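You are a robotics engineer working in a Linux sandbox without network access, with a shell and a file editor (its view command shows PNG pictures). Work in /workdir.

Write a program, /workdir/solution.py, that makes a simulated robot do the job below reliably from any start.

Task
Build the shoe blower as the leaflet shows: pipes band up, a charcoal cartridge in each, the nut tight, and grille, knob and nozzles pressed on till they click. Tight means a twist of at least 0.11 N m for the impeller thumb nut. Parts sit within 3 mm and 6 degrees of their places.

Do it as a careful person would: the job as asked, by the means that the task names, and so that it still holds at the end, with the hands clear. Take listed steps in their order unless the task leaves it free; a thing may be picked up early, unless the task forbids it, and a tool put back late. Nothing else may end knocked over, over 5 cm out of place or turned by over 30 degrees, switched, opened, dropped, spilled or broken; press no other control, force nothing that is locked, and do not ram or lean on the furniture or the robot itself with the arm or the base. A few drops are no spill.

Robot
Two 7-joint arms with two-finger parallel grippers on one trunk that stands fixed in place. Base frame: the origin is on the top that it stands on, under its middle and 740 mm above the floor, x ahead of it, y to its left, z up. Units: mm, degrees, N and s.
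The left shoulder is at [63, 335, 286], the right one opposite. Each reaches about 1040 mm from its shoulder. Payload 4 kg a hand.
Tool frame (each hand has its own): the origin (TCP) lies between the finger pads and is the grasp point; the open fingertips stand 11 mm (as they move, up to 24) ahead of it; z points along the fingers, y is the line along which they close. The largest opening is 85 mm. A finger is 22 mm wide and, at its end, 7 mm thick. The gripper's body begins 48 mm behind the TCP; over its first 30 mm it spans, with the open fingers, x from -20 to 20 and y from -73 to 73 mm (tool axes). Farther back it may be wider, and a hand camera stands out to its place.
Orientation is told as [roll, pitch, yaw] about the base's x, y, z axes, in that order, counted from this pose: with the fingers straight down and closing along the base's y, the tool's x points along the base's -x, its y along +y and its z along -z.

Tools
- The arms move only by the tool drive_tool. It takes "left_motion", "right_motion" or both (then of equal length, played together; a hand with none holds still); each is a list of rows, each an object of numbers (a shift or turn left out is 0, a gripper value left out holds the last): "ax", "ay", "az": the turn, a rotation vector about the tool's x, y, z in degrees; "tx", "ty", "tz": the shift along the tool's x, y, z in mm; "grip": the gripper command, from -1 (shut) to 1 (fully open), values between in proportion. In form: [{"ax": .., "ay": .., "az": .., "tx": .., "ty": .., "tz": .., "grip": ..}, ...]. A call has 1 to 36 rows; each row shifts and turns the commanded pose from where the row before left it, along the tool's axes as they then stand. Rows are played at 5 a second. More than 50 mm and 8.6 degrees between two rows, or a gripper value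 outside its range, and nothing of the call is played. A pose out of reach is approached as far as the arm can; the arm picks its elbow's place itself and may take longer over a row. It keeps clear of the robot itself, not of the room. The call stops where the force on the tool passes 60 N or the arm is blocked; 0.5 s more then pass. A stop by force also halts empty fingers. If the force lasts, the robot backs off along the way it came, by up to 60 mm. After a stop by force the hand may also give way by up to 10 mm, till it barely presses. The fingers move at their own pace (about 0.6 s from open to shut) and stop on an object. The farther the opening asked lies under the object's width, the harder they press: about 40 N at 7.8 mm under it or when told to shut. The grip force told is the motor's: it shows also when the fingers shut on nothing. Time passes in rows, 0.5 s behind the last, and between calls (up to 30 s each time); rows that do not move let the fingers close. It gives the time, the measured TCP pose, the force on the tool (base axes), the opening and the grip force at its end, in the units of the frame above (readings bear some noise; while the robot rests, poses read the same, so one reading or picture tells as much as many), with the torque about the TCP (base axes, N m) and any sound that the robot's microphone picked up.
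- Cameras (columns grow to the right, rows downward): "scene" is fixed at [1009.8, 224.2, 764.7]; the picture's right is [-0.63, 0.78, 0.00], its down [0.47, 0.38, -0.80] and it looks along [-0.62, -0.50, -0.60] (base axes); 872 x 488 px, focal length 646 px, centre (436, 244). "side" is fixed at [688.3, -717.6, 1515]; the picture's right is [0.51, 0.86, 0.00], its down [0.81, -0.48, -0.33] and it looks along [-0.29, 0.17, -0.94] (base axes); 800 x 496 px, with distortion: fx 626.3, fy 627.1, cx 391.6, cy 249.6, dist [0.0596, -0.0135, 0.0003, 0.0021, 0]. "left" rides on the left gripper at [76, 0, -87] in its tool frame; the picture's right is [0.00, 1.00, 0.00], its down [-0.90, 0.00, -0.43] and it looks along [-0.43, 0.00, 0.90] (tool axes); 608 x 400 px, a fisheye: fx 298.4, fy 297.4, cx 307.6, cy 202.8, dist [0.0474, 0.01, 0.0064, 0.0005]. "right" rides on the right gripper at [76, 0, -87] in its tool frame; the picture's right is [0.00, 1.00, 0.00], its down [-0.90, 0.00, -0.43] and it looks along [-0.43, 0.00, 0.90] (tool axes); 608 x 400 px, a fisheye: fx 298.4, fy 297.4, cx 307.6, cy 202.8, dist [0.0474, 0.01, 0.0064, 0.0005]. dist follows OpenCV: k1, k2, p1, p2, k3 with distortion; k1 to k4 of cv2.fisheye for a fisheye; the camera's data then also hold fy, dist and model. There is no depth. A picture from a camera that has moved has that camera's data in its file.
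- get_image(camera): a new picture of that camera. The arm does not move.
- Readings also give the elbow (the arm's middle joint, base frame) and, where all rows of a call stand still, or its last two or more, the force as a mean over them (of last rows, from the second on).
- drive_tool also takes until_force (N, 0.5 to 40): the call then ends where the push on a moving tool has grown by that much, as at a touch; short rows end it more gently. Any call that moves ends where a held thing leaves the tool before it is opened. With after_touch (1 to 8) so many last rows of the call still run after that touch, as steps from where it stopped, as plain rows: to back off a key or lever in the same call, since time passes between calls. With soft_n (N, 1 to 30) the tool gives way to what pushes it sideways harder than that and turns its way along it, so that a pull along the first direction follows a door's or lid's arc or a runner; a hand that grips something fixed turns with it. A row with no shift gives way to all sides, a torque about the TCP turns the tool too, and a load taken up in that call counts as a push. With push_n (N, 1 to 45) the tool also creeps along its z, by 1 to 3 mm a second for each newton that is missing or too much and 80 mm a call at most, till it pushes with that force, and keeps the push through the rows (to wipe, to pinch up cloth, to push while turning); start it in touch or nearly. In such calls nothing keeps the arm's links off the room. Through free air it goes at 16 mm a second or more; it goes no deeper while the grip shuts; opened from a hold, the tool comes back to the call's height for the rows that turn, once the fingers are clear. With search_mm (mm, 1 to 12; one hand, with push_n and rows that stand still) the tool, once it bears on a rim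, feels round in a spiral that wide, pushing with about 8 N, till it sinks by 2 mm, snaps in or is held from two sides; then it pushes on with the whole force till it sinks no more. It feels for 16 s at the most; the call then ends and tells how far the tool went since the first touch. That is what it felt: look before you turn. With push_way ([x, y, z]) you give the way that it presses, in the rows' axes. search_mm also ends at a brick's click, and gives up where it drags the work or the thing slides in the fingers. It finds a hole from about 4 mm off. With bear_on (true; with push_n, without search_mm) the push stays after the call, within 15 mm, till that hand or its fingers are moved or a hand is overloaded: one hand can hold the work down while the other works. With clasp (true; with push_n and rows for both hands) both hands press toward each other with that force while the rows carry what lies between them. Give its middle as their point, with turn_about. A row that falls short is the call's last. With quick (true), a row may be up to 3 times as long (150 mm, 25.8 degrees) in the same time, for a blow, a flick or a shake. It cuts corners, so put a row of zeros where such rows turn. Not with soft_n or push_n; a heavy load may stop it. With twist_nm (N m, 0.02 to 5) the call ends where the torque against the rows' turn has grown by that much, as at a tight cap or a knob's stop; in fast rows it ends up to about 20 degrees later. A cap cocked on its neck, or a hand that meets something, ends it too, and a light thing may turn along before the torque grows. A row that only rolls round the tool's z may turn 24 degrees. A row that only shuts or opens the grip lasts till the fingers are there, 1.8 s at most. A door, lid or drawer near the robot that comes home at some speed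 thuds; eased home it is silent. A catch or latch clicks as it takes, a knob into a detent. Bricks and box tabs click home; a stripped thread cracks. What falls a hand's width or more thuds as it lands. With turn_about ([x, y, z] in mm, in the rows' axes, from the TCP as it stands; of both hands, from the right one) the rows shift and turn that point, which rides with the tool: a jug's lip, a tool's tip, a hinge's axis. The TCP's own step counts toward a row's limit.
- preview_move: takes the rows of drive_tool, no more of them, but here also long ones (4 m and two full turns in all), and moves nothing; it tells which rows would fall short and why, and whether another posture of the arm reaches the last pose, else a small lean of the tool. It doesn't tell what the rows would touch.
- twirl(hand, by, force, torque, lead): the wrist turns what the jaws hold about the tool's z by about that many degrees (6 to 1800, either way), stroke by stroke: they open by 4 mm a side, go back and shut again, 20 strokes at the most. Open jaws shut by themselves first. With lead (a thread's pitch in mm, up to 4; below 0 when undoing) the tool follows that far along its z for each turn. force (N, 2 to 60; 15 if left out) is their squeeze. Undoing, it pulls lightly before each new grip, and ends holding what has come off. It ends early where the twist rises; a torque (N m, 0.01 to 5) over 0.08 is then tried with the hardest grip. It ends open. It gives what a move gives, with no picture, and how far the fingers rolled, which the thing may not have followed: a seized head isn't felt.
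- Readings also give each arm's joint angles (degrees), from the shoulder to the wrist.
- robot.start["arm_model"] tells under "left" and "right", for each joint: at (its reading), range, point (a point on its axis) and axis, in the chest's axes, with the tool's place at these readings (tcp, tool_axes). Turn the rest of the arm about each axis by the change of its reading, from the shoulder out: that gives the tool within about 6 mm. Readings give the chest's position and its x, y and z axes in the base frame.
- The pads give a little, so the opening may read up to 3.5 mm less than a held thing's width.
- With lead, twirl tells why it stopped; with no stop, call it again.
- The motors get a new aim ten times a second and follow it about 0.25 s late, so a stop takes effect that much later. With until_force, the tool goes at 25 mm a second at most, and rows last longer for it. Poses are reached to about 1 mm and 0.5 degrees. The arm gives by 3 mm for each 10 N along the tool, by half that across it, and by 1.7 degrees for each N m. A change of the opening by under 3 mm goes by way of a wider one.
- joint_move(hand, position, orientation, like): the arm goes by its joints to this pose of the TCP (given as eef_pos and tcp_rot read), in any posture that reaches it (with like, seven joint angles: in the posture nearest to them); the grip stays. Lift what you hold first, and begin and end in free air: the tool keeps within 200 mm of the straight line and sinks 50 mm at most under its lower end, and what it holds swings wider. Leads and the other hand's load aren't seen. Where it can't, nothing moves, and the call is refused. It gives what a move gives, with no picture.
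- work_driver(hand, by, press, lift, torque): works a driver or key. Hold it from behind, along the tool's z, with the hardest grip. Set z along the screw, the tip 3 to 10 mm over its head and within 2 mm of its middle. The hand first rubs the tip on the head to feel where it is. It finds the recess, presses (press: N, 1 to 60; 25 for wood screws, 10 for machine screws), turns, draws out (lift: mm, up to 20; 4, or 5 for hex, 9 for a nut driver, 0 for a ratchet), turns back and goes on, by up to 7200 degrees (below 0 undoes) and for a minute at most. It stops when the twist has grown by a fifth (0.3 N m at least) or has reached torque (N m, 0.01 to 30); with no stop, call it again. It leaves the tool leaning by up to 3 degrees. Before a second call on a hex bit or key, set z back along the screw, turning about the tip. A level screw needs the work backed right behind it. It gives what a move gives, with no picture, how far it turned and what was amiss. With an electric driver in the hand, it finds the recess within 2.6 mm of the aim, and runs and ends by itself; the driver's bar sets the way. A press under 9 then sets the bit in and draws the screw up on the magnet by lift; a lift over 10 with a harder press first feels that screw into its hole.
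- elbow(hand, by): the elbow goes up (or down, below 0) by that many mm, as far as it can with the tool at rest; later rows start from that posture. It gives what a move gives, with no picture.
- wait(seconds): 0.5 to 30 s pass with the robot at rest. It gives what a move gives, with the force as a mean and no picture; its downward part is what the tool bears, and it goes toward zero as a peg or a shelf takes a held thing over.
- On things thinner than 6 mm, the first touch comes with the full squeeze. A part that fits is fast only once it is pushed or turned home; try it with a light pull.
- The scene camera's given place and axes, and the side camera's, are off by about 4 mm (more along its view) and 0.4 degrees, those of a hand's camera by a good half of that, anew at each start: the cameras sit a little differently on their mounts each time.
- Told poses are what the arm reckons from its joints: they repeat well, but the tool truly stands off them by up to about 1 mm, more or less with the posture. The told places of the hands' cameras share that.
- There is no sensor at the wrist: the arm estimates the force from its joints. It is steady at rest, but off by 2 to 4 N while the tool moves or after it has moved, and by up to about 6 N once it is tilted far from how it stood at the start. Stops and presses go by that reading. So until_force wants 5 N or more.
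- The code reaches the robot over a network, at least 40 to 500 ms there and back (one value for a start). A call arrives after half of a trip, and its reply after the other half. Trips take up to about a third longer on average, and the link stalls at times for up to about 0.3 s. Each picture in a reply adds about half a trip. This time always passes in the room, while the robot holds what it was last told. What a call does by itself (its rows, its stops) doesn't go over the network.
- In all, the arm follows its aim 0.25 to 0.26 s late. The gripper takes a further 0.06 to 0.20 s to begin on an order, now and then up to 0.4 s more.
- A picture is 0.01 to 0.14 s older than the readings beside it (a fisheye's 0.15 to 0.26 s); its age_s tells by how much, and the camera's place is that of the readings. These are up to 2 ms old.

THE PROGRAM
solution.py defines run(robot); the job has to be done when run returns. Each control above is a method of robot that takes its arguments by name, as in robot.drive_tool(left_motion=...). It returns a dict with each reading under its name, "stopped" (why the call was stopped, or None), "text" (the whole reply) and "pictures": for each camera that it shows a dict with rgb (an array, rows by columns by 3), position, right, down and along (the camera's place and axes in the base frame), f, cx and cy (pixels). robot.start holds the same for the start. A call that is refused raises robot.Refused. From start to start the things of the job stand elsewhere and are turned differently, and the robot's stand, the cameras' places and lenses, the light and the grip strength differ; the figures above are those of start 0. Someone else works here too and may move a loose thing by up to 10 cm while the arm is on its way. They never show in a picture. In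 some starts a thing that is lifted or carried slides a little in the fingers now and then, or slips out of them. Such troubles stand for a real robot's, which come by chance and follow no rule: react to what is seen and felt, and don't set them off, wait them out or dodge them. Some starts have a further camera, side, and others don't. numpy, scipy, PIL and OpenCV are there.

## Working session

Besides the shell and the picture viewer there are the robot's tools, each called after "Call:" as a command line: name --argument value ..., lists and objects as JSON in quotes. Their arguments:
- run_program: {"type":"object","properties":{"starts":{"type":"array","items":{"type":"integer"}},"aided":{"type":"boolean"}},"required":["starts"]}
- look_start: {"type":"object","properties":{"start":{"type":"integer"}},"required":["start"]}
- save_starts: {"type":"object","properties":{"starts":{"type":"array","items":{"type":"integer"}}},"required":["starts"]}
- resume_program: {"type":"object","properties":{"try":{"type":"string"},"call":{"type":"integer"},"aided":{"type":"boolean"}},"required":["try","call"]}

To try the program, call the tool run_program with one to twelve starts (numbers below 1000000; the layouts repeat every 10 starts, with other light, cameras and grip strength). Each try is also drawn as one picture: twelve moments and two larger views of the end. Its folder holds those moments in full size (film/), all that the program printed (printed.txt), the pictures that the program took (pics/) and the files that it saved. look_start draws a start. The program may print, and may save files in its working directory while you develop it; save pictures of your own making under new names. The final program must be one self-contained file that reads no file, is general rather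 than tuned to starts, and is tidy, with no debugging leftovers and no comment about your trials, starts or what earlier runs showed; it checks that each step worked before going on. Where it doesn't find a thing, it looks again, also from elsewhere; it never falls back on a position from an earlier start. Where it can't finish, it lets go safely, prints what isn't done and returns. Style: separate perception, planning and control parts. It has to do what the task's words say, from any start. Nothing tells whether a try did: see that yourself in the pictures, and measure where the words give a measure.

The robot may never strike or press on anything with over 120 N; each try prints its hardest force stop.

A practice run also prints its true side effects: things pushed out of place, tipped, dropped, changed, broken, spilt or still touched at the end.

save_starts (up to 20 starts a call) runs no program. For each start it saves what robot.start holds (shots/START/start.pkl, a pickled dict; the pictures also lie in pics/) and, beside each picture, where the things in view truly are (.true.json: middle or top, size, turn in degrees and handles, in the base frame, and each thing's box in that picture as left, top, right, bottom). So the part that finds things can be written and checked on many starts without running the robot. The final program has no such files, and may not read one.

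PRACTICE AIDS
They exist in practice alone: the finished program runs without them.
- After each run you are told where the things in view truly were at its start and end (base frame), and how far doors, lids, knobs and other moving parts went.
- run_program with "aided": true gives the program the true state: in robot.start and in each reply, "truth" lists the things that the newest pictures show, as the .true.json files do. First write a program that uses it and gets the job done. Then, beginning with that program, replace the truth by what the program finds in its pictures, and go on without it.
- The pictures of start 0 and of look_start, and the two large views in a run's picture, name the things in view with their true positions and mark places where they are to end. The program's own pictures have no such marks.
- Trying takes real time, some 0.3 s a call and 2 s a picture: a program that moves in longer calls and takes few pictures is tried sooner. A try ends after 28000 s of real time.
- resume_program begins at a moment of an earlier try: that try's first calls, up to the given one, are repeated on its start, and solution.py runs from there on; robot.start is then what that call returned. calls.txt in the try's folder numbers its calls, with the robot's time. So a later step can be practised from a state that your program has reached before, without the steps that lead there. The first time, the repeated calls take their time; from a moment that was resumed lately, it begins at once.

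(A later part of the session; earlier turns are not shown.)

Call:
run_program --starts '[135,136,137,138,139,140,141,142,143,144,145,146]'

```text
start 135: the program ran to its end; ended at 997 s after 504 calls; force stops 0; side effects: none; picture: runs/030_start135/film.png
truly, at the start (base frame, mm): blower base middle [248.0, -334.0, 45.0], turned 102.0 degrees; fan impeller middle [382.0, -558.0, 9.0], turned 56.0 degrees; fan cowl middle [292.0, -552.0, 23.0], turned 80.0 degrees; filter pad middle [414.0, -656.0, 7.0], turned 67.0 degrees; air pipe middle [136.0, -107.0, 75.0], turned 90.0 degrees; charcoal cartridge middle [420.0, -110.0, 20.0], turned 60.0 degrees; air pipe middle [135.0, -42.0, 75.0], turned 90.0 degrees; charcoal cartridge middle [269.0, -8.0, 20.0], turned 95.0 degrees; air pipe middle [135.0, 23.0, 75.0], turned 90.0 degrees; charcoal cartridge middle [371.0, -72.0, 20.0], turned 118.0 degrees; air pipe middle [135.0, 88.0, 75.0], turned 90.0 degrees; charcoal cartridge middle [339.0, 22.0, 20.0], turned 59.0 degrees; impeller thumb nut middle [451.0, -556.0, 6.0], turned 87.0 degrees; intake grille middle [135.0, -576.0, 7.0], turned 90.0 degrees; timer knob middle [107.0, -654.0, 9.0], turned 100.0 degrees; air nozzle middle [400.0, -246.0, 22.0], turned 105.0 degrees
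truly, at the end (base frame, mm): blower base middle [248.0, -334.0, 45.0], turned 102.0 degrees; fan impeller middle [295.0, -370.0, 70.0], turned 81.0 degrees; fan cowl middle [295.0, -370.0, 81.0], turned 124.0 degrees; filter pad middle [295.0, -370.0, 106.0], turned 100.0 degrees; air pipe middle [209.0, -382.0, 123.0], turned -10.0 degrees; charcoal cartridge middle [179.0, -229.0, 182.0], turned 69.0 degrees; air pipe middle [179.0, -229.0, 123.0], turned 65.0 degrees; charcoal cartridge middle [225.0, -457.0, 182.0], turned 0.0 degrees; air pipe middle [195.0, -305.0, 123.0], turned -17.0 degrees; charcoal cartridge middle [210.0, -382.0, 182.0], turned 59.0 degrees; air pipe middle [225.0, -458.0, 123.0], turned -28.0 degrees; charcoal cartridge middle [195.0, -305.0, 182.0], turned 19.0 degrees; impeller thumb nut middle [295.0, -370.0, 85.0], turned 88.0 degrees; intake grille middle [295.0, -370.0, 111.0], turned 154.0 degrees; timer knob middle [269.0, -243.0, 69.0], turned -156.0 degrees; air nozzle middle [179.0, -229.0, 200.0], turned 173.0 degrees

start 136: the program ran to its end; ended at 936 s after 498 calls; force stops 0; side effects: none; picture: runs/030_start136/film.png
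truly, at the start (base frame, mm): blower base middle [245.0, -337.0, 45.0], turned 91.0 degrees; fan impeller middle [424.0, -560.0, 9.0], turned 96.0 degrees; fan cowl middle [310.0, -572.0, 23.0], turned 99.0 degrees; filter pad middle [308.0, -679.0, 7.0], turned 93.0 degrees; air pipe middle [195.0, -96.0, 75.0], turned 101.0 degrees; charcoal cartridge middle [343.0, -125.0, 20.0], turned 102.0 degrees; air pipe middle [183.0, -32.0, 75.0], turned 101.0 degrees; charcoal cartridge middle [383.0, -30.0, 20.0], turned 89.0 degrees; air pipe middle [171.0, 32.0, 75.0], turned 101.0 degrees; charcoal cartridge middle [439.0, 1.0, 20.0], turned 123.0 degrees; air pipe middle [159.0, 96.0, 75.0], turned 101.0 degrees; charcoal cartridge middle [399.0, 46.0, 20.0], turned 94.0 degrees; impeller thumb nut middle [393.0, -654.0, 6.0], turned 107.0 degrees; intake grille middle [198.0, -541.0, 7.0], turned 91.0 degrees; timer knob middle [222.0, -651.0, 9.0], turned 104.0 degrees; air nozzle middle [397.0, -201.0, 22.0], turned 75.0 degrees
truly, at the end (base frame, mm): blower base middle [245.0, -336.0, 45.0], turned 91.0 degrees; fan impeller middle [285.0, -381.0, 70.0], turned 116.0 degrees; fan cowl middle [285.0, -381.0, 81.0], turned 130.0 degrees; filter pad middle [285.0, -381.0, 106.0], turned 136.0 degrees; air pipe middle [196.0, -220.0, 123.0], turned 80.0 degrees; charcoal cartridge middle [199.0, -376.0, 182.0], turned 48.0 degrees; air pipe middle [198.0, -298.0, 123.0], turned 72.0 degrees; charcoal cartridge middle [196.0, -220.0, 182.0], turned 85.0 degrees; air pipe middle [200.0, -454.0, 123.0], turned -14.0 degrees; charcoal cartridge middle [198.0, -298.0, 182.0], turned 95.0 degrees; air pipe middle [199.0, -376.0, 123.0], turned -14.0 degrees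; charcoal cartridge middle [201.0, -454.0, 182.0], turned 4.0 degrees; impeller thumb nut middle [285.0, -381.0, 85.0], turned 140.0 degrees; intake grille middle [285.0, -381.0, 111.0], turned -178.0 degrees; timer knob middle [282.0, -251.0, 69.0], turned -173.0 degrees; air nozzle middle [200.0, -454.0, 201.0], turned 12.0 degrees

start 137: the program ran to its end; ended at 875 s after 469 calls; force stops 0; side effects: none; picture: runs/030_start137/film.png
truly, at the start (base frame, mm): blower base middle [443.0, -175.0, 45.0], turned 132.0 degrees; fan impeller middle [680.0, -240.0, 9.0], turned 120.0 degrees; fan cowl middle [599.0, -315.0, 23.0], turned 126.0 degrees; filter pad middle [523.0, -409.0, 7.0], turned 128.0 degrees; air pipe middle [242.0, -166.0, 75.0], turned 143.0 degrees; charcoal cartridge middle [318.0, -28.0, 20.0], turned 150.0 degrees; air pipe middle [190.0, -127.0, 75.0], turned 143.0 degrees; charcoal cartridge middle [326.0, 49.0, 20.0], turned 110.0 degrees; air pipe middle [139.0, -88.0, 75.0], turned 143.0 degrees; charcoal cartridge middle [276.0, 140.0, 20.0], turned 114.0 degrees; air pipe middle [87.0, -49.0, 75.0], turned 143.0 degrees; charcoal cartridge middle [131.0, 107.0, 20.0], turned 111.0 degrees; impeller thumb nut middle [697.0, -314.0, 6.0], turned 112.0 degrees; intake grille middle [413.0, -368.0, 7.0], turned 119.0 degrees; timer knob middle [447.0, -447.0, 9.0], turned 150.0 degrees; air nozzle middle [249.0, -59.0, 22.0], turned 122.0 degrees
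truly, at the end (base frame, mm): blower base middle [442.0, -175.0, 45.0], turned 132.0 degrees; fan impeller middle [502.0, -182.0, 70.0], turned 129.0 degrees; fan cowl middle [501.0, -182.0, 81.0], turned 173.0 degrees; filter pad middle [502.0, -181.0, 106.0], turned 168.0 degrees; air pipe middle [434.0, -235.0, 123.0], turned 146.0 degrees; charcoal cartridge middle [329.0, -120.0, 182.0], turned 58.0 degrees; air pipe middle [381.0, -178.0, 123.0], turned 91.0 degrees; charcoal cartridge middle [487.0, -293.0, 182.0], turned 61.0 degrees; air pipe middle [487.0, -292.0, 123.0], turned 47.0 degrees; charcoal cartridge middle [381.0, -177.0, 182.0], turned 74.0 degrees; air pipe middle [328.0, -120.0, 123.0], turned 167.0 degrees; charcoal cartridge middle [435.0, -236.0, 182.0], turned 44.0 degrees; impeller thumb nut middle [502.0, -182.0, 85.0], turned 109.0 degrees; intake grille middle [501.0, -182.0, 111.0], turned 123.0 degrees; timer knob middle [414.0, -86.0, 69.0], turned -158.0 degrees; air nozzle middle [328.0, -120.0, 200.0], turned 15.0 degrees

start 138: the program ran to its end; ended at 811 s after 501 calls; force stops 0; side effects: none; picture: runs/030_start138/film.png
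truly, at the start (base frame, mm): blower base middle [258.0, -358.0, 45.0], turned 87.0 degrees; fan impeller middle [439.0, -501.0, 9.0], turned 97.0 degrees; fan cowl middle [297.0, -573.0, 23.0], turned 89.0 degrees; filter pad middle [403.0, -603.0, 7.0], turned 95.0 degrees; air pipe middle [167.0, -142.0, 75.0], turned 93.0 degrees; charcoal cartridge middle [417.0, -125.0, 20.0], turned 82.0 degrees; air pipe middle [164.0, -77.0, 75.0], turned 93.0 degrees; charcoal cartridge middle [366.0, -42.0, 20.0], turned 123.0 degrees; air pipe middle [161.0, -12.0, 75.0], turned 93.0 degrees; charcoal cartridge middle [442.0, 20.0, 20.0], turned 84.0 degrees; air pipe middle [158.0, 53.0, 75.0], turned 93.0 degrees; charcoal cartridge middle [421.0, 106.0, 20.0], turned 112.0 degrees; impeller thumb nut middle [355.0, -671.0, 6.0], turned 67.0 degrees; intake grille middle [213.0, -569.0, 7.0], turned 88.0 degrees; timer knob middle [188.0, -683.0, 9.0], turned 78.0 degrees; air nozzle middle [301.0, -120.0, 22.0], turned 59.0 degrees
truly, at the end (base frame, mm): blower base middle [259.0, -358.0, 45.0], turned 87.0 degrees; fan impeller middle [296.0, -405.0, 70.0], turned 104.0 degrees; fan cowl middle [296.0, -404.0, 81.0], turned 137.0 degrees; filter pad middle [296.0, -405.0, 106.0], turned 116.0 degrees; air pipe middle [210.0, -395.0, 123.0], turned -11.0 degrees; charcoal cartridge middle [213.0, -317.0, 182.0], turned 57.0 degrees; air pipe middle [216.0, -239.0, 123.0], turned 65.0 degrees; charcoal cartridge middle [211.0, -394.0, 182.0], turned 58.0 degrees; air pipe middle [213.0, -317.0, 123.0], turned 55.0 degrees; charcoal cartridge middle [217.0, -238.0, 182.0], turned 75.0 degrees; air pipe middle [207.0, -473.0, 123.0], turned -27.0 degrees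; charcoal cartridge middle [207.0, -473.0, 182.0], turned 17.0 degrees; impeller thumb nut middle [296.0, -404.0, 85.0], turned 68.0 degrees; intake grille middle [296.0, -404.0, 111.0], turned 148.0 degrees; timer knob middle [301.0, -275.0, 69.0], turned 161.0 degrees; air nozzle middle [210.0, -395.0, 200.0], turned -45.0 degrees

start 139: the program ran to its end; ended at 823 s after 489 calls; force stops 0; side effects: none; picture: runs/030_start139/film.png
truly, at the start (base frame, mm): blower base middle [279.0, -354.0, 45.0], turned 84.0 degrees; fan impeller middle [465.0, -438.0, 9.0], turned 97.0 degrees; fan cowl middle [342.0, -565.0, 23.0], turned 90.0 degrees; filter pad middle [278.0, -669.0, 7.0], turned 90.0 degrees; air pipe middle [104.0, -197.0, 75.0], turned 83.0 degrees; charcoal cartridge middle [324.0, -118.0, 20.0], turned 116.0 degrees; air pipe middle [112.0, -133.0, 75.0], turned 83.0 degrees; charcoal cartridge middle [441.0, -57.0, 20.0], turned 51.0 degrees; air pipe middle [119.0, -68.0, 75.0], turned 83.0 degrees; charcoal cartridge middle [480.0, 18.0, 20.0], turned 59.0 degrees; air pipe middle [127.0, -4.0, 75.0], turned 83.0 degrees; charcoal cartridge middle [349.0, 23.0, 20.0], turned 100.0 degrees; impeller thumb nut middle [494.0, -606.0, 6.0], turned 94.0 degrees; intake grille middle [252.0, -579.0, 7.0], turned 92.0 degrees; timer knob middle [209.0, -648.0, 9.0], turned 65.0 degrees; air nozzle middle [431.0, -217.0, 22.0], turned 66.0 degrees
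truly, at the end (base frame, mm): blower base middle [279.0, -354.0, 45.0], turned 84.0 degrees; fan impeller middle [313.0, -403.0, 70.0], turned 95.0 degrees; fan cowl middle [312.0, -403.0, 81.0], turned 114.0 degrees; filter pad middle [312.0, -404.0, 106.0], turned 132.0 degrees; air pipe middle [246.0, -233.0, 123.0], turned 39.0 degrees; charcoal cartridge middle [246.0, -232.0, 182.0], turned 105.0 degrees; air pipe middle [237.0, -310.0, 123.0], turned 45.0 degrees; charcoal cartridge middle [238.0, -310.0, 182.0], turned 22.0 degrees; air pipe middle [228.0, -387.0, 123.0], turned -42.0 degrees; charcoal cartridge middle [220.0, -465.0, 182.0], turned -21.0 degrees; air pipe middle [219.0, -465.0, 123.0], turned -35.0 degrees; charcoal cartridge middle [229.0, -387.0, 182.0], turned 30.0 degrees; impeller thumb nut middle [313.0, -403.0, 85.0], turned 92.0 degrees; intake grille middle [312.0, -403.0, 111.0], turned 148.0 degrees; timer knob middle [327.0, -274.0, 69.0], turned 142.0 degrees; air nozzle middle [237.0, -310.0, 200.0], turned 85.0 degrees

start 140: the program ran to its end; ended at 952 s after 520 calls; force stops 0; side effects: none; picture: runs/030_start140/film.png
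truly, at the start (base frame, mm): blower base middle [235.0, -328.0, 45.0], turned 81.0 degrees; fan impeller middle [375.0, -553.0, 9.0], turned 103.0 degrees; fan cowl middle [293.0, -548.0, 23.0], turned 105.0 degrees; filter pad middle [233.0, -662.0, 7.0], turned 87.0 degrees; air pipe middle [194.0, -91.0, 75.0], turned 118.0 degrees; charcoal cartridge middle [379.0, -132.0, 20.0], turned 97.0 degrees; air pipe middle [164.0, -34.0, 75.0], turned 118.0 degrees; charcoal cartridge middle [379.0, -36.0, 20.0], turned 117.0 degrees; air pipe middle [133.0, 23.0, 75.0], turned 118.0 degrees; charcoal cartridge middle [394.0, 40.0, 20.0], turned 100.0 degrees; air pipe middle [102.0, 80.0, 75.0], turned 118.0 degrees; charcoal cartridge middle [437.0, 47.0, 20.0], turned 83.0 degrees; impeller thumb nut middle [442.0, -547.0, 6.0], turned 109.0 degrees; intake grille middle [182.0, -566.0, 7.0], turned 89.0 degrees; timer knob middle [141.0, -649.0, 9.0], turned 97.0 degrees; air nozzle middle [272.0, -119.0, 22.0], turned 77.0 degrees
truly, at the end (base frame, mm): blower base middle [235.0, -328.0, 45.0], turned 81.0 degrees; fan impeller middle [267.0, -379.0, 70.0], turned 124.0 degrees; fan cowl middle [266.0, -379.0, 81.0], turned 136.0 degrees; filter pad middle [266.0, -380.0, 106.0], turned 137.0 degrees; air pipe middle [194.0, -282.0, 123.0], turned 68.0 degrees; charcoal cartridge middle [207.0, -205.0, 182.0], turned 95.0 degrees; air pipe middle [207.0, -205.0, 123.0], turned 88.0 degrees; charcoal cartridge middle [170.0, -436.0, 182.0], turned 31.0 degrees; air pipe middle [183.0, -359.0, 123.0], turned -12.0 degrees; charcoal cartridge middle [195.0, -282.0, 182.0], turned 71.0 degrees; air pipe middle [170.0, -436.0, 123.0], turned -10.0 degrees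; charcoal cartridge middle [183.0, -359.0, 182.0], turned 36.0 degrees; impeller thumb nut middle [266.0, -379.0, 85.0], turned 100.0 degrees; intake grille middle [266.0, -379.0, 111.0], turned 139.0 degrees; timer knob middle [287.0, -250.0, 69.0], turned -168.0 degrees; air nozzle middle [207.0, -205.0, 200.0], turned 12.0 degrees

start 141: the program ran to its end; ended at 995 s after 481 calls; force stops 0; side effects: none; picture: runs/030_start141/film.png
truly, at the start (base frame, mm): blower base middle [338.0, -346.0, 45.0], turned 72.0 degrees; fan impeller middle [427.0, -563.0, 9.0], turned 75.0 degrees; fan cowl middle [331.0, -578.0, 23.0], turned 78.0 degrees; filter pad middle [456.0, -667.0, 7.0], turned 117.0 degrees; air pipe middle [159.0, -243.0, 75.0], turned 102.0 degrees; charcoal cartridge middle [495.0, -120.0, 20.0], turned 83.0 degrees; air pipe middle [145.0, -179.0, 75.0], turned 102.0 degrees; charcoal cartridge middle [462.0, -64.0, 20.0], turned 56.0 degrees; air pipe middle [131.0, -116.0, 75.0], turned 102.0 degrees; charcoal cartridge middle [415.0, -94.0, 20.0], turned 102.0 degrees; air pipe middle [117.0, -52.0, 75.0], turned 102.0 degrees; charcoal cartridge middle [429.0, 24.0, 20.0], turned 84.0 degrees; impeller thumb nut middle [395.0, -668.0, 6.0], turned 84.0 degrees; intake grille middle [247.0, -565.0, 7.0], turned 90.0 degrees; timer knob middle [181.0, -556.0, 9.0], turned 88.0 degrees; air nozzle middle [231.0, -76.0, 22.0], turned 87.0 degrees
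truly, at the end (base frame, mm): blower base middle [337.0, -346.0, 45.0], turned 72.0 degrees; fan impeller middle [361.0, -401.0, 70.0], turned 94.0 degrees; fan cowl middle [360.0, -401.0, 81.0], turned 126.0 degrees; filter pad middle [361.0, -401.0, 106.0], turned 142.0 degrees; air pipe middle [328.0, -221.0, 123.0], turned 83.0 degrees; charcoal cartridge middle [257.0, -443.0, 182.0], turned 27.0 degrees; air pipe middle [304.0, -294.0, 123.0], turned 60.0 degrees; charcoal cartridge middle [304.0, -295.0, 182.0], turned 31.0 degrees; air pipe middle [257.0, -443.0, 123.0], turned 0.0 degrees; charcoal cartridge middle [328.0, -221.0, 182.0], turned 91.0 degrees; air pipe middle [280.0, -369.0, 123.0], turned 44.0 degrees; charcoal cartridge middle [280.0, -369.0, 182.0], turned 30.0 degrees; impeller thumb nut middle [361.0, -401.0, 85.0], turned 86.0 degrees; intake grille middle [360.0, -401.0, 111.0], turned -142.0 degrees; timer knob middle [400.0, -277.0, 69.0], turned 159.0 degrees; air nozzle middle [328.0, -220.0, 200.0], turned 63.0 degrees

start 142: the program ran to its end; ended at 876 s after 473 calls; force stops 0; side effects: none; picture: runs/030_start142/film.png
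truly, at the start (base frame, mm): blower base middle [318.0, -355.0, 45.0], turned 81.0 degrees; fan impeller middle [476.0, -447.0, 9.0], turned 108.0 degrees; fan cowl middle [353.0, -575.0, 23.0], turned 91.0 degrees; filter pad middle [396.0, -692.0, 7.0], turned 107.0 degrees; air pipe middle [93.0, -184.0, 75.0], turned 70.0 degrees; charcoal cartridge middle [382.0, -140.0, 20.0], turned 74.0 degrees; air pipe middle [115.0, -123.0, 75.0], turned 70.0 degrees; charcoal cartridge middle [329.0, -98.0, 20.0], turned 100.0 degrees; air pipe middle [137.0, -62.0, 75.0], turned 70.0 degrees; charcoal cartridge middle [487.0, 9.0, 20.0], turned 101.0 degrees; air pipe middle [158.0, 0.0, 75.0], turned 70.0 degrees; charcoal cartridge middle [416.0, -5.0, 20.0], turned 59.0 degrees; impeller thumb nut middle [468.0, -636.0, 6.0], turned 123.0 degrees; intake grille middle [243.0, -568.0, 7.0], turned 88.0 degrees; timer knob middle [266.0, -706.0, 9.0], turned 123.0 degrees; air nozzle middle [243.0, -87.0, 22.0], turned 103.0 degrees
truly, at the end (base frame, mm): blower base middle [318.0, -355.0, 45.0], turned 81.0 degrees; fan impeller middle [350.0, -405.0, 70.0], turned 109.0 degrees; fan cowl middle [349.0, -405.0, 81.0], turned 125.0 degrees; filter pad middle [350.0, -405.0, 106.0], turned 140.0 degrees; air pipe middle [289.0, -233.0, 123.0], turned 17.0 degrees; charcoal cartridge middle [289.0, -233.0, 182.0], turned 66.0 degrees; air pipe middle [277.0, -309.0, 123.0], turned 31.0 degrees; charcoal cartridge middle [266.0, -386.0, 182.0], turned 44.0 degrees; air pipe middle [265.0, -386.0, 123.0], turned -59.0 degrees; charcoal cartridge middle [277.0, -310.0, 182.0], turned 68.0 degrees; air pipe middle [253.0, -462.0, 123.0], turned -37.0 degrees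; charcoal cartridge middle [253.0, -463.0, 182.0], turned -18.0 degrees; impeller thumb nut middle [349.0, -405.0, 85.0], turned 130.0 degrees; intake grille middle [349.0, -405.0, 111.0], turned 147.0 degrees; timer knob middle [369.0, -277.0, 69.0], turned -166.0 degrees; air nozzle middle [253.0, -463.0, 200.0], turned 14.0 degrees

start 143: the program ran to its end; ended at 790 s after 500 calls; force stops 0; side effects: none; picture: runs/030_start143/film.png
truly, at the start (base frame, mm): blower base middle [295.0, -327.0, 45.0], turned 92.0 degrees; fan impeller middle [467.0, -505.0, 9.0], turned 107.0 degrees; fan cowl middle [356.0, -564.0, 23.0], turned 105.0 degrees; filter pad middle [369.0, -686.0, 7.0], turned 68.0 degrees; air pipe middle [176.0, -114.0, 75.0], turned 112.0 degrees; charcoal cartridge middle [357.0, -59.0, 20.0], turned 87.0 degrees; air pipe middle [151.0, -54.0, 75.0], turned 112.0 degrees; charcoal cartridge middle [497.0, -95.0, 20.0], turned 87.0 degrees; air pipe middle [126.0, 6.0, 75.0], turned 112.0 degrees; charcoal cartridge middle [350.0, -111.0, 20.0], turned 66.0 degrees; air pipe middle [102.0, 66.0, 75.0], turned 112.0 degrees; charcoal cartridge middle [400.0, 91.0, 20.0], turned 118.0 degrees; impeller thumb nut middle [450.0, -593.0, 6.0], turned 80.0 degrees; intake grille middle [238.0, -597.0, 7.0], turned 87.0 degrees; timer knob middle [174.0, -619.0, 9.0], turned 86.0 degrees; air nozzle middle [444.0, -190.0, 22.0], turned 57.0 degrees
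truly, at the end (base frame, mm): blower base middle [295.0, -327.0, 45.0], turned 92.0 degrees; fan impeller middle [336.0, -371.0, 70.0], turned 134.0 degrees; fan cowl middle [336.0, -371.0, 81.0], turned 134.0 degrees; filter pad middle [336.0, -372.0, 106.0], turned 108.0 degrees; air pipe middle [246.0, -212.0, 123.0], turned 93.0 degrees; charcoal cartridge middle [248.0, -289.0, 182.0], turned 57.0 degrees; air pipe middle [248.0, -289.0, 123.0], turned 84.0 degrees; charcoal cartridge middle [250.0, -367.0, 182.0], turned 49.0 degrees; air pipe middle [250.0, -367.0, 123.0], turned -7.0 degrees; charcoal cartridge middle [245.0, -211.0, 182.0], turned -7.0 degrees; air pipe middle [252.0, -445.0, 123.0], turned 7.0 degrees; charcoal cartridge middle [252.0, -445.0, 182.0], turned 35.0 degrees; impeller thumb nut middle [336.0, -371.0, 85.0], turned 83.0 degrees; intake grille middle [336.0, -371.0, 111.0], turned 116.0 degrees; timer knob middle [332.0, -241.0, 69.0], turned 173.0 degrees; air nozzle middle [250.0, -367.0, 200.0], turned -4.0 degrees

start 144: the program ran to its end; ended at 855 s after 504 calls; force stops 0; side effects: none; picture: runs/030_start144/film.png
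truly, at the start (base frame, mm): blower base middle [241.0, -339.0, 45.0], turned 81.0 degrees; fan impeller middle [400.0, -567.0, 9.0], turned 97.0 degrees; fan cowl middle [301.0, -564.0, 23.0], turned 64.0 degrees; filter pad middle [290.0, -678.0, 7.0], turned 94.0 degrees; air pipe middle [119.0, -79.0, 75.0], turned 80.0 degrees; charcoal cartridge middle [450.0, -199.0, 20.0], turned 85.0 degrees; air pipe middle [130.0, -15.0, 75.0], turned 80.0 degrees; charcoal cartridge middle [396.0, -60.0, 20.0], turned 87.0 degrees; air pipe middle [141.0, 49.0, 75.0], turned 80.0 degrees; charcoal cartridge middle [442.0, -29.0, 20.0], turned 109.0 degrees; air pipe middle [153.0, 113.0, 75.0], turned 80.0 degrees; charcoal cartridge middle [354.0, 49.0, 20.0], turned 91.0 degrees; impeller thumb nut middle [382.0, -627.0, 6.0], turned 73.0 degrees; intake grille middle [186.0, -569.0, 7.0], turned 102.0 degrees; timer knob middle [110.0, -561.0, 9.0], turned 83.0 degrees; air nozzle middle [305.0, -129.0, 22.0], turned 76.0 degrees
truly, at the end (base frame, mm): blower base middle [241.0, -339.0, 45.0], turned 81.0 degrees; fan impeller middle [272.0, -390.0, 70.0], turned 125.0 degrees; fan cowl middle [272.0, -390.0, 81.0], turned 92.0 degrees; filter pad middle [273.0, -391.0, 106.0], turned 136.0 degrees; air pipe middle [214.0, -216.0, 123.0], turned 40.0 degrees; charcoal cartridge middle [176.0, -447.0, 182.0], turned 17.0 degrees; air pipe middle [201.0, -293.0, 123.0], turned 26.0 degrees; charcoal cartridge middle [188.0, -370.0, 182.0], turned 31.0 degrees; air pipe middle [175.0, -447.0, 123.0], turned -43.0 degrees; charcoal cartridge middle [201.0, -292.0, 182.0], turned 80.0 degrees; air pipe middle [188.0, -370.0, 123.0], turned -55.0 degrees; charcoal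 cartridge middle [214.0, -215.0, 182.0], turned 86.0 degrees; impeller thumb nut middle [272.0, -390.0, 85.0], turned 79.0 degrees; intake grille middle [272.0, -390.0, 111.0], turned 148.0 degrees; timer knob middle [293.0, -262.0, 69.0], turned 176.0 degrees; air nozzle middle [201.0, -293.0, 200.0], turned 50.0 degrees

start 145: the program ran to its end; ended at 1070 s after 629 calls; force stops 0; side effects: none; picture: runs/030_start145/film.png
truly, at the start (base frame, mm): blower base middle [248.0, -334.0, 45.0], turned 102.0 degrees; fan impeller middle [382.0, -558.0, 9.0], turned 56.0 degrees; fan cowl middle [292.0, -552.0, 23.0], turned 80.0 degrees; filter pad middle [414.0, -656.0, 7.0], turned 67.0 degrees; air pipe middle [136.0, -107.0, 75.0], turned 90.0 degrees; charcoal cartridge middle [420.0, -110.0, 20.0], turned 60.0 degrees; air pipe middle [135.0, -42.0, 75.0], turned 90.0 degrees; charcoal cartridge middle [269.0, -8.0, 20.0], turned 95.0 degrees; air pipe middle [135.0, 23.0, 75.0], turned 90.0 degrees; charcoal cartridge middle [371.0, -72.0, 20.0], turned 118.0 degrees; air pipe middle [135.0, 88.0, 75.0], turned 90.0 degrees; charcoal cartridge middle [339.0, 22.0, 20.0], turned 59.0 degrees; impeller thumb nut middle [451.0, -556.0, 6.0], turned 87.0 degrees; intake grille middle [135.0, -576.0, 7.0], turned 90.0 degrees; timer knob middle [107.0, -654.0, 9.0], turned 100.0 degrees; air nozzle middle [400.0, -246.0, 22.0], turned 105.0 degrees
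truly, at the end (base frame, mm): blower base middle [248.0, -334.0, 45.0], turned 101.0 degrees; fan impeller middle [295.0, -370.0, 70.0], turned 85.0 degrees; fan cowl middle [295.0, -370.0, 81.0], turned 125.0 degrees; filter pad middle [295.0, -369.0, 106.0], turned 99.0 degrees; air pipe middle [194.0, -305.0, 123.0], turned -11.0 degrees; charcoal cartridge middle [178.0, -228.0, 182.0], turned 138.0 degrees; air pipe middle [178.0, -228.0, 123.0], turned 65.0 degrees; charcoal cartridge middle [226.0, -458.0, 182.0], turned 6.0 degrees; air pipe middle [225.0, -458.0, 123.0], turned -26.0 degrees; charcoal cartridge middle [209.0, -381.0, 182.0], turned 59.0 degrees; air pipe middle [209.0, -381.0, 123.0], turned -18.0 degrees; charcoal cartridge middle [194.0, -305.0, 182.0], turned 19.0 degrees; impeller thumb nut middle [295.0, -370.0, 85.0], turned 86.0 degrees; intake grille middle [295.0, -370.0, 111.0], turned 154.0 degrees; timer knob middle [269.0, -243.0, 69.0], turned -155.0 degrees; air nozzle middle [225.0, -458.0, 200.0], turned -21.0 degrees

start 146: the program ran to its end; ended at 809 s after 490 calls; force stops 0; side effects: none; picture: runs/030_start146/film.png
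truly, at the start (base frame, mm): blower base middle [245.0, -337.0, 45.0], turned 91.0 degrees; fan impeller middle [424.0, -560.0, 9.0], turned 96.0 degrees; fan cowl middle [310.0, -572.0, 23.0], turned 99.0 degrees; filter pad middle [308.0, -679.0, 7.0], turned 93.0 degrees; air pipe middle [195.0, -96.0, 75.0], turned 101.0 degrees; charcoal cartridge middle [343.0, -125.0, 20.0], turned 102.0 degrees; air pipe middle [183.0, -32.0, 75.0], turned 101.0 degrees; charcoal cartridge middle [383.0, -30.0, 20.0], turned 89.0 degrees; air pipe middle [171.0, 32.0, 75.0], turned 101.0 degrees; charcoal cartridge middle [439.0, 1.0, 20.0], turned 123.0 degrees; air pipe middle [159.0, 96.0, 75.0], turned 101.0 degrees; charcoal cartridge middle [399.0, 46.0, 20.0], turned 94.0 degrees; impeller thumb nut middle [393.0, -654.0, 6.0], turned 107.0 degrees; intake grille middle [198.0, -541.0, 7.0], turned 91.0 degrees; timer knob middle [222.0, -651.0, 9.0], turned 104.0 degrees; air nozzle middle [397.0, -201.0, 22.0], turned 75.0 degrees
truly, at the end (base frame, mm): blower base middle [245.0, -337.0, 45.0], turned 91.0 degrees; fan impeller middle [285.0, -381.0, 70.0], turned 115.0 degrees; fan cowl middle [285.0, -381.0, 81.0], turned 130.0 degrees; filter pad middle [286.0, -381.0, 106.0], turned 136.0 degrees; air pipe middle [196.0, -221.0, 123.0], turned 81.0 degrees; charcoal cartridge middle [199.0, -376.0, 182.0], turned 48.0 degrees; air pipe middle [199.0, -376.0, 123.0], turned -15.0 degrees; charcoal cartridge middle [200.0, -454.0, 182.0], turned 4.0 degrees; air pipe middle [197.0, -299.0, 123.0], turned 62.0 degrees; charcoal cartridge middle [198.0, -299.0, 182.0], turned 94.0 degrees; air pipe middle [200.0, -454.0, 123.0], turned -18.0 degrees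; charcoal cartridge middle [195.0, -221.0, 182.0], turned 84.0 degrees; impeller thumb nut middle [285.0, -381.0, 85.0], turned 124.0 degrees; intake grille middle [285.0, -381.0, 111.0], turned 154.0 degrees; timer knob middle [282.0, -251.0, 69.0], turned -172.0 degrees; air nozzle middle [200.0, -454.0, 200.0], turned 13.0 degrees
```

```bash
cd /workdir; ls runs/030_start145 runs/030_start145/film; ls runs/030_start145/pics | tail -4; sed -n 1,8p runs/030_start145/calls.txt | cut -c1-200; for s in $(seq 135 146); do echo -n "$s printed: $(cat runs/030_start$s/printed.txt | wc -c); "; done; echo; cut -d' ' -f1- runs/030_start145/calls.txt | sed 's/[0-9.]\+//g' | sort | uniq -c | sort -rn | head
```

```text
runs/030_start145:
calls.txt
film
film.png
pics
printed.txt
solution.py

runs/030_start145/film:
00_0s.png
01_46s.png
02_86s.png
03_113s.png
04_170s.png
05_253s.png
06_355s.png
07_499s.png
08_688s.png
09_808s.png
10_945s.png
11_1070s.png
678_right.json
678_right.png
681_right.json
681_right.png
1 7.8 s drive_tool
2 9.0 s drive_tool
3 14.6 s drive_tool
4 14.7 s get_image
5 20.4 s drive_tool
6 20.5 s get_image
7 23.9 s drive_tool
8 24.0 s get_image
135 printed: 0; 136 printed: 0; 137 printed: 0; 138 printed: 0; 139 printed: 0; 140 printed: 0; 141 printed: 0; 142 printed: 0; 143 printed: 0; 144 printed: 0; 145 printed: 0; 146 printed: 0; 
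    370   s drive_tool
    212   s get_image
     25   s wait
     16   s elbow
      4   s preview_move
      2   s twirl
```

```bash
cd /workdir; python - <<'E'
import cv2,numpy as np,collections
ims=[]
for s in range(135,147):
    f=cv2.imread(f'runs/030_start{s}/film.png'); 
    import glob
    last=sorted(glob.glob(f'runs/030_start{s}/film/11_*.png'))[0]; a=cv2.imread(last)
    ims.append((s,f,a)); c=collections.Counter(l.split()[3] for l in open(f'runs/030_start{s}/calls.txt') if len(l.split())>3)
    extra=[l.strip() for l in open(f'runs/030_start{s}/calls.txt') if len(l.split())>4]
    print(s,a.shape,dict(c),extra[:3])
row=[]
for s,f,a in ims:
    im=cv2.resize(a,(500,int(500*a.shape[0]/a.shape[1])),interpolation=cv2.INTER_AREA); cv2.putText(im,str(s),(5,25),0,.8,(0,255,255),2); row.append(im)
cv2.imwrite('/tmp/ends.png',np.vstack([np.hstack(row[i:i+3]) for i in range(0,12,3)]))
E
```

```text
135 (400, 640, 3) {'drive_tool': 288, 'get_image': 187, 'elbow': 9, 'wait': 18, 'twirl': 2} []
136 (400, 640, 3) {'drive_tool': 287, 'get_image': 184, 'wait': 19, 'twirl': 2, 'elbow': 6} []
137 (400, 640, 3) {'drive_tool': 271, 'get_image': 174, 'wait': 21, 'twirl': 2, 'elbow': 1} []
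138 (400, 640, 3) {'drive_tool': 289, 'get_image': 185, 'elbow': 5, 'wait': 20, 'twirl': 2} []
139 (400, 640, 3) {'drive_tool': 283, 'get_image': 184, 'wait': 18, 'twirl': 2, 'elbow': 2} []
140 (400, 640, 3) {'drive_tool': 312, 'get_image': 177, 'elbow': 11, 'wait': 18, 'twirl': 2} []
141 (400, 640, 3) {'drive_tool': 281, 'elbow': 1, 'get_image': 177, 'wait': 19, 'twirl': 3} []
142 (400, 640, 3) {'drive_tool': 275, 'elbow': 2, 'get_image': 176, 'wait': 18, 'twirl': 2} []
143 (400, 640, 3) {'drive_tool': 291, 'get_image': 185, 'elbow': 4, 'wait': 18, 'twirl': 2} []
144 (400, 640, 3) {'drive_tool': 287, 'elbow': 11, 'get_image': 185, 'wait': 19, 'twirl': 2} []
145 (400, 640, 3) {'drive_tool': 370, 'get_image': 212, 'elbow': 16, 'wait': 25, 'twirl': 2, 'preview_move': 4} []
146 (400, 640, 3) {'drive_tool': 281, 'get_image': 183, 'wait': 19, 'elbow': 5, 'twirl': 2} []
```

View /tmp/ends.png

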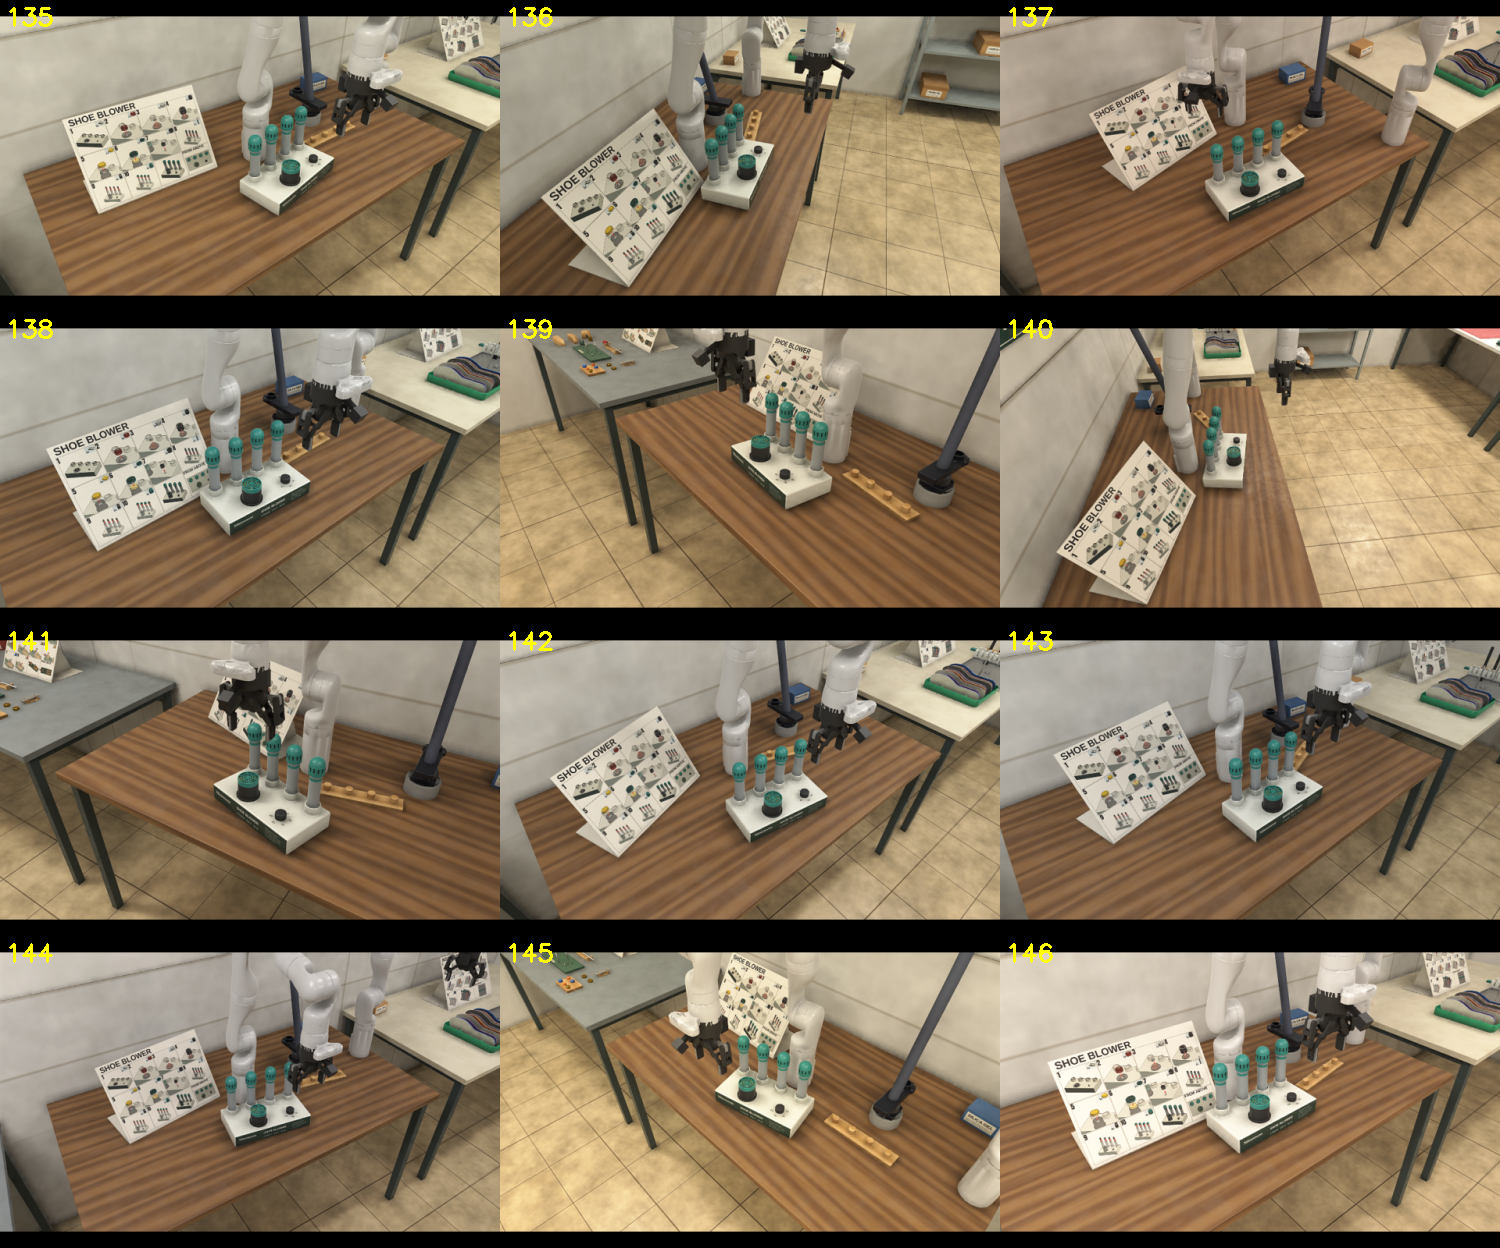

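```bash
cd /workdir; md5sum solution.py bak/solution_final_v6.py; ls runs/030_start145 | head -20; ls runs/030_start145/pics | wc -l; grep -n "preview_move" runs/030_start145/calls.txt | cut -c1-200; for s in 135 136 137 138 139 140 141 142 143 144 145 146; do echo -n "$s: "; echo "calls $(wc -l < runs/030_start$s/calls.txt) waits $(grep -c ' wait' runs/030_start$s/calls.txt) printed $(wc -c < runs/030_start$s/printed.txt)"; done; head -5 runs/030_start145/calls.txt | cut -c1-300
```

```text
607970ab79e29952bacb6ade9225b1eb  solution.py
607970ab79e29952bacb6ade9225b1eb  bak/solution_final_v6.py
calls.txt
film
film.png
pics
printed.txt
solution.py
432
400:400 699.6 s preview_move
402:402 707.0 s preview_move
475:475 839.4 s preview_move
477:477 846.6 s preview_move
135: calls 504 waits 18 printed 0
136: calls 498 waits 19 printed 0
137: calls 469 waits 21 printed 0
138: calls 501 waits 20 printed 0
139: calls 489 waits 18 printed 0
140: calls 520 waits 18 printed 0
141: calls 481 waits 19 printed 0
142: calls 473 waits 18 printed 0
143: calls 500 waits 18 printed 0
144: calls 504 waits 19 printed 0
145: calls 629 waits 25 printed 0
146: calls 490 waits 19 printed 0
1 7.8 s drive_tool
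2 9.0 s drive_tool
3 14.6 s drive_tool
4 14.7 s get_image
5 20.4 s drive_tool
```

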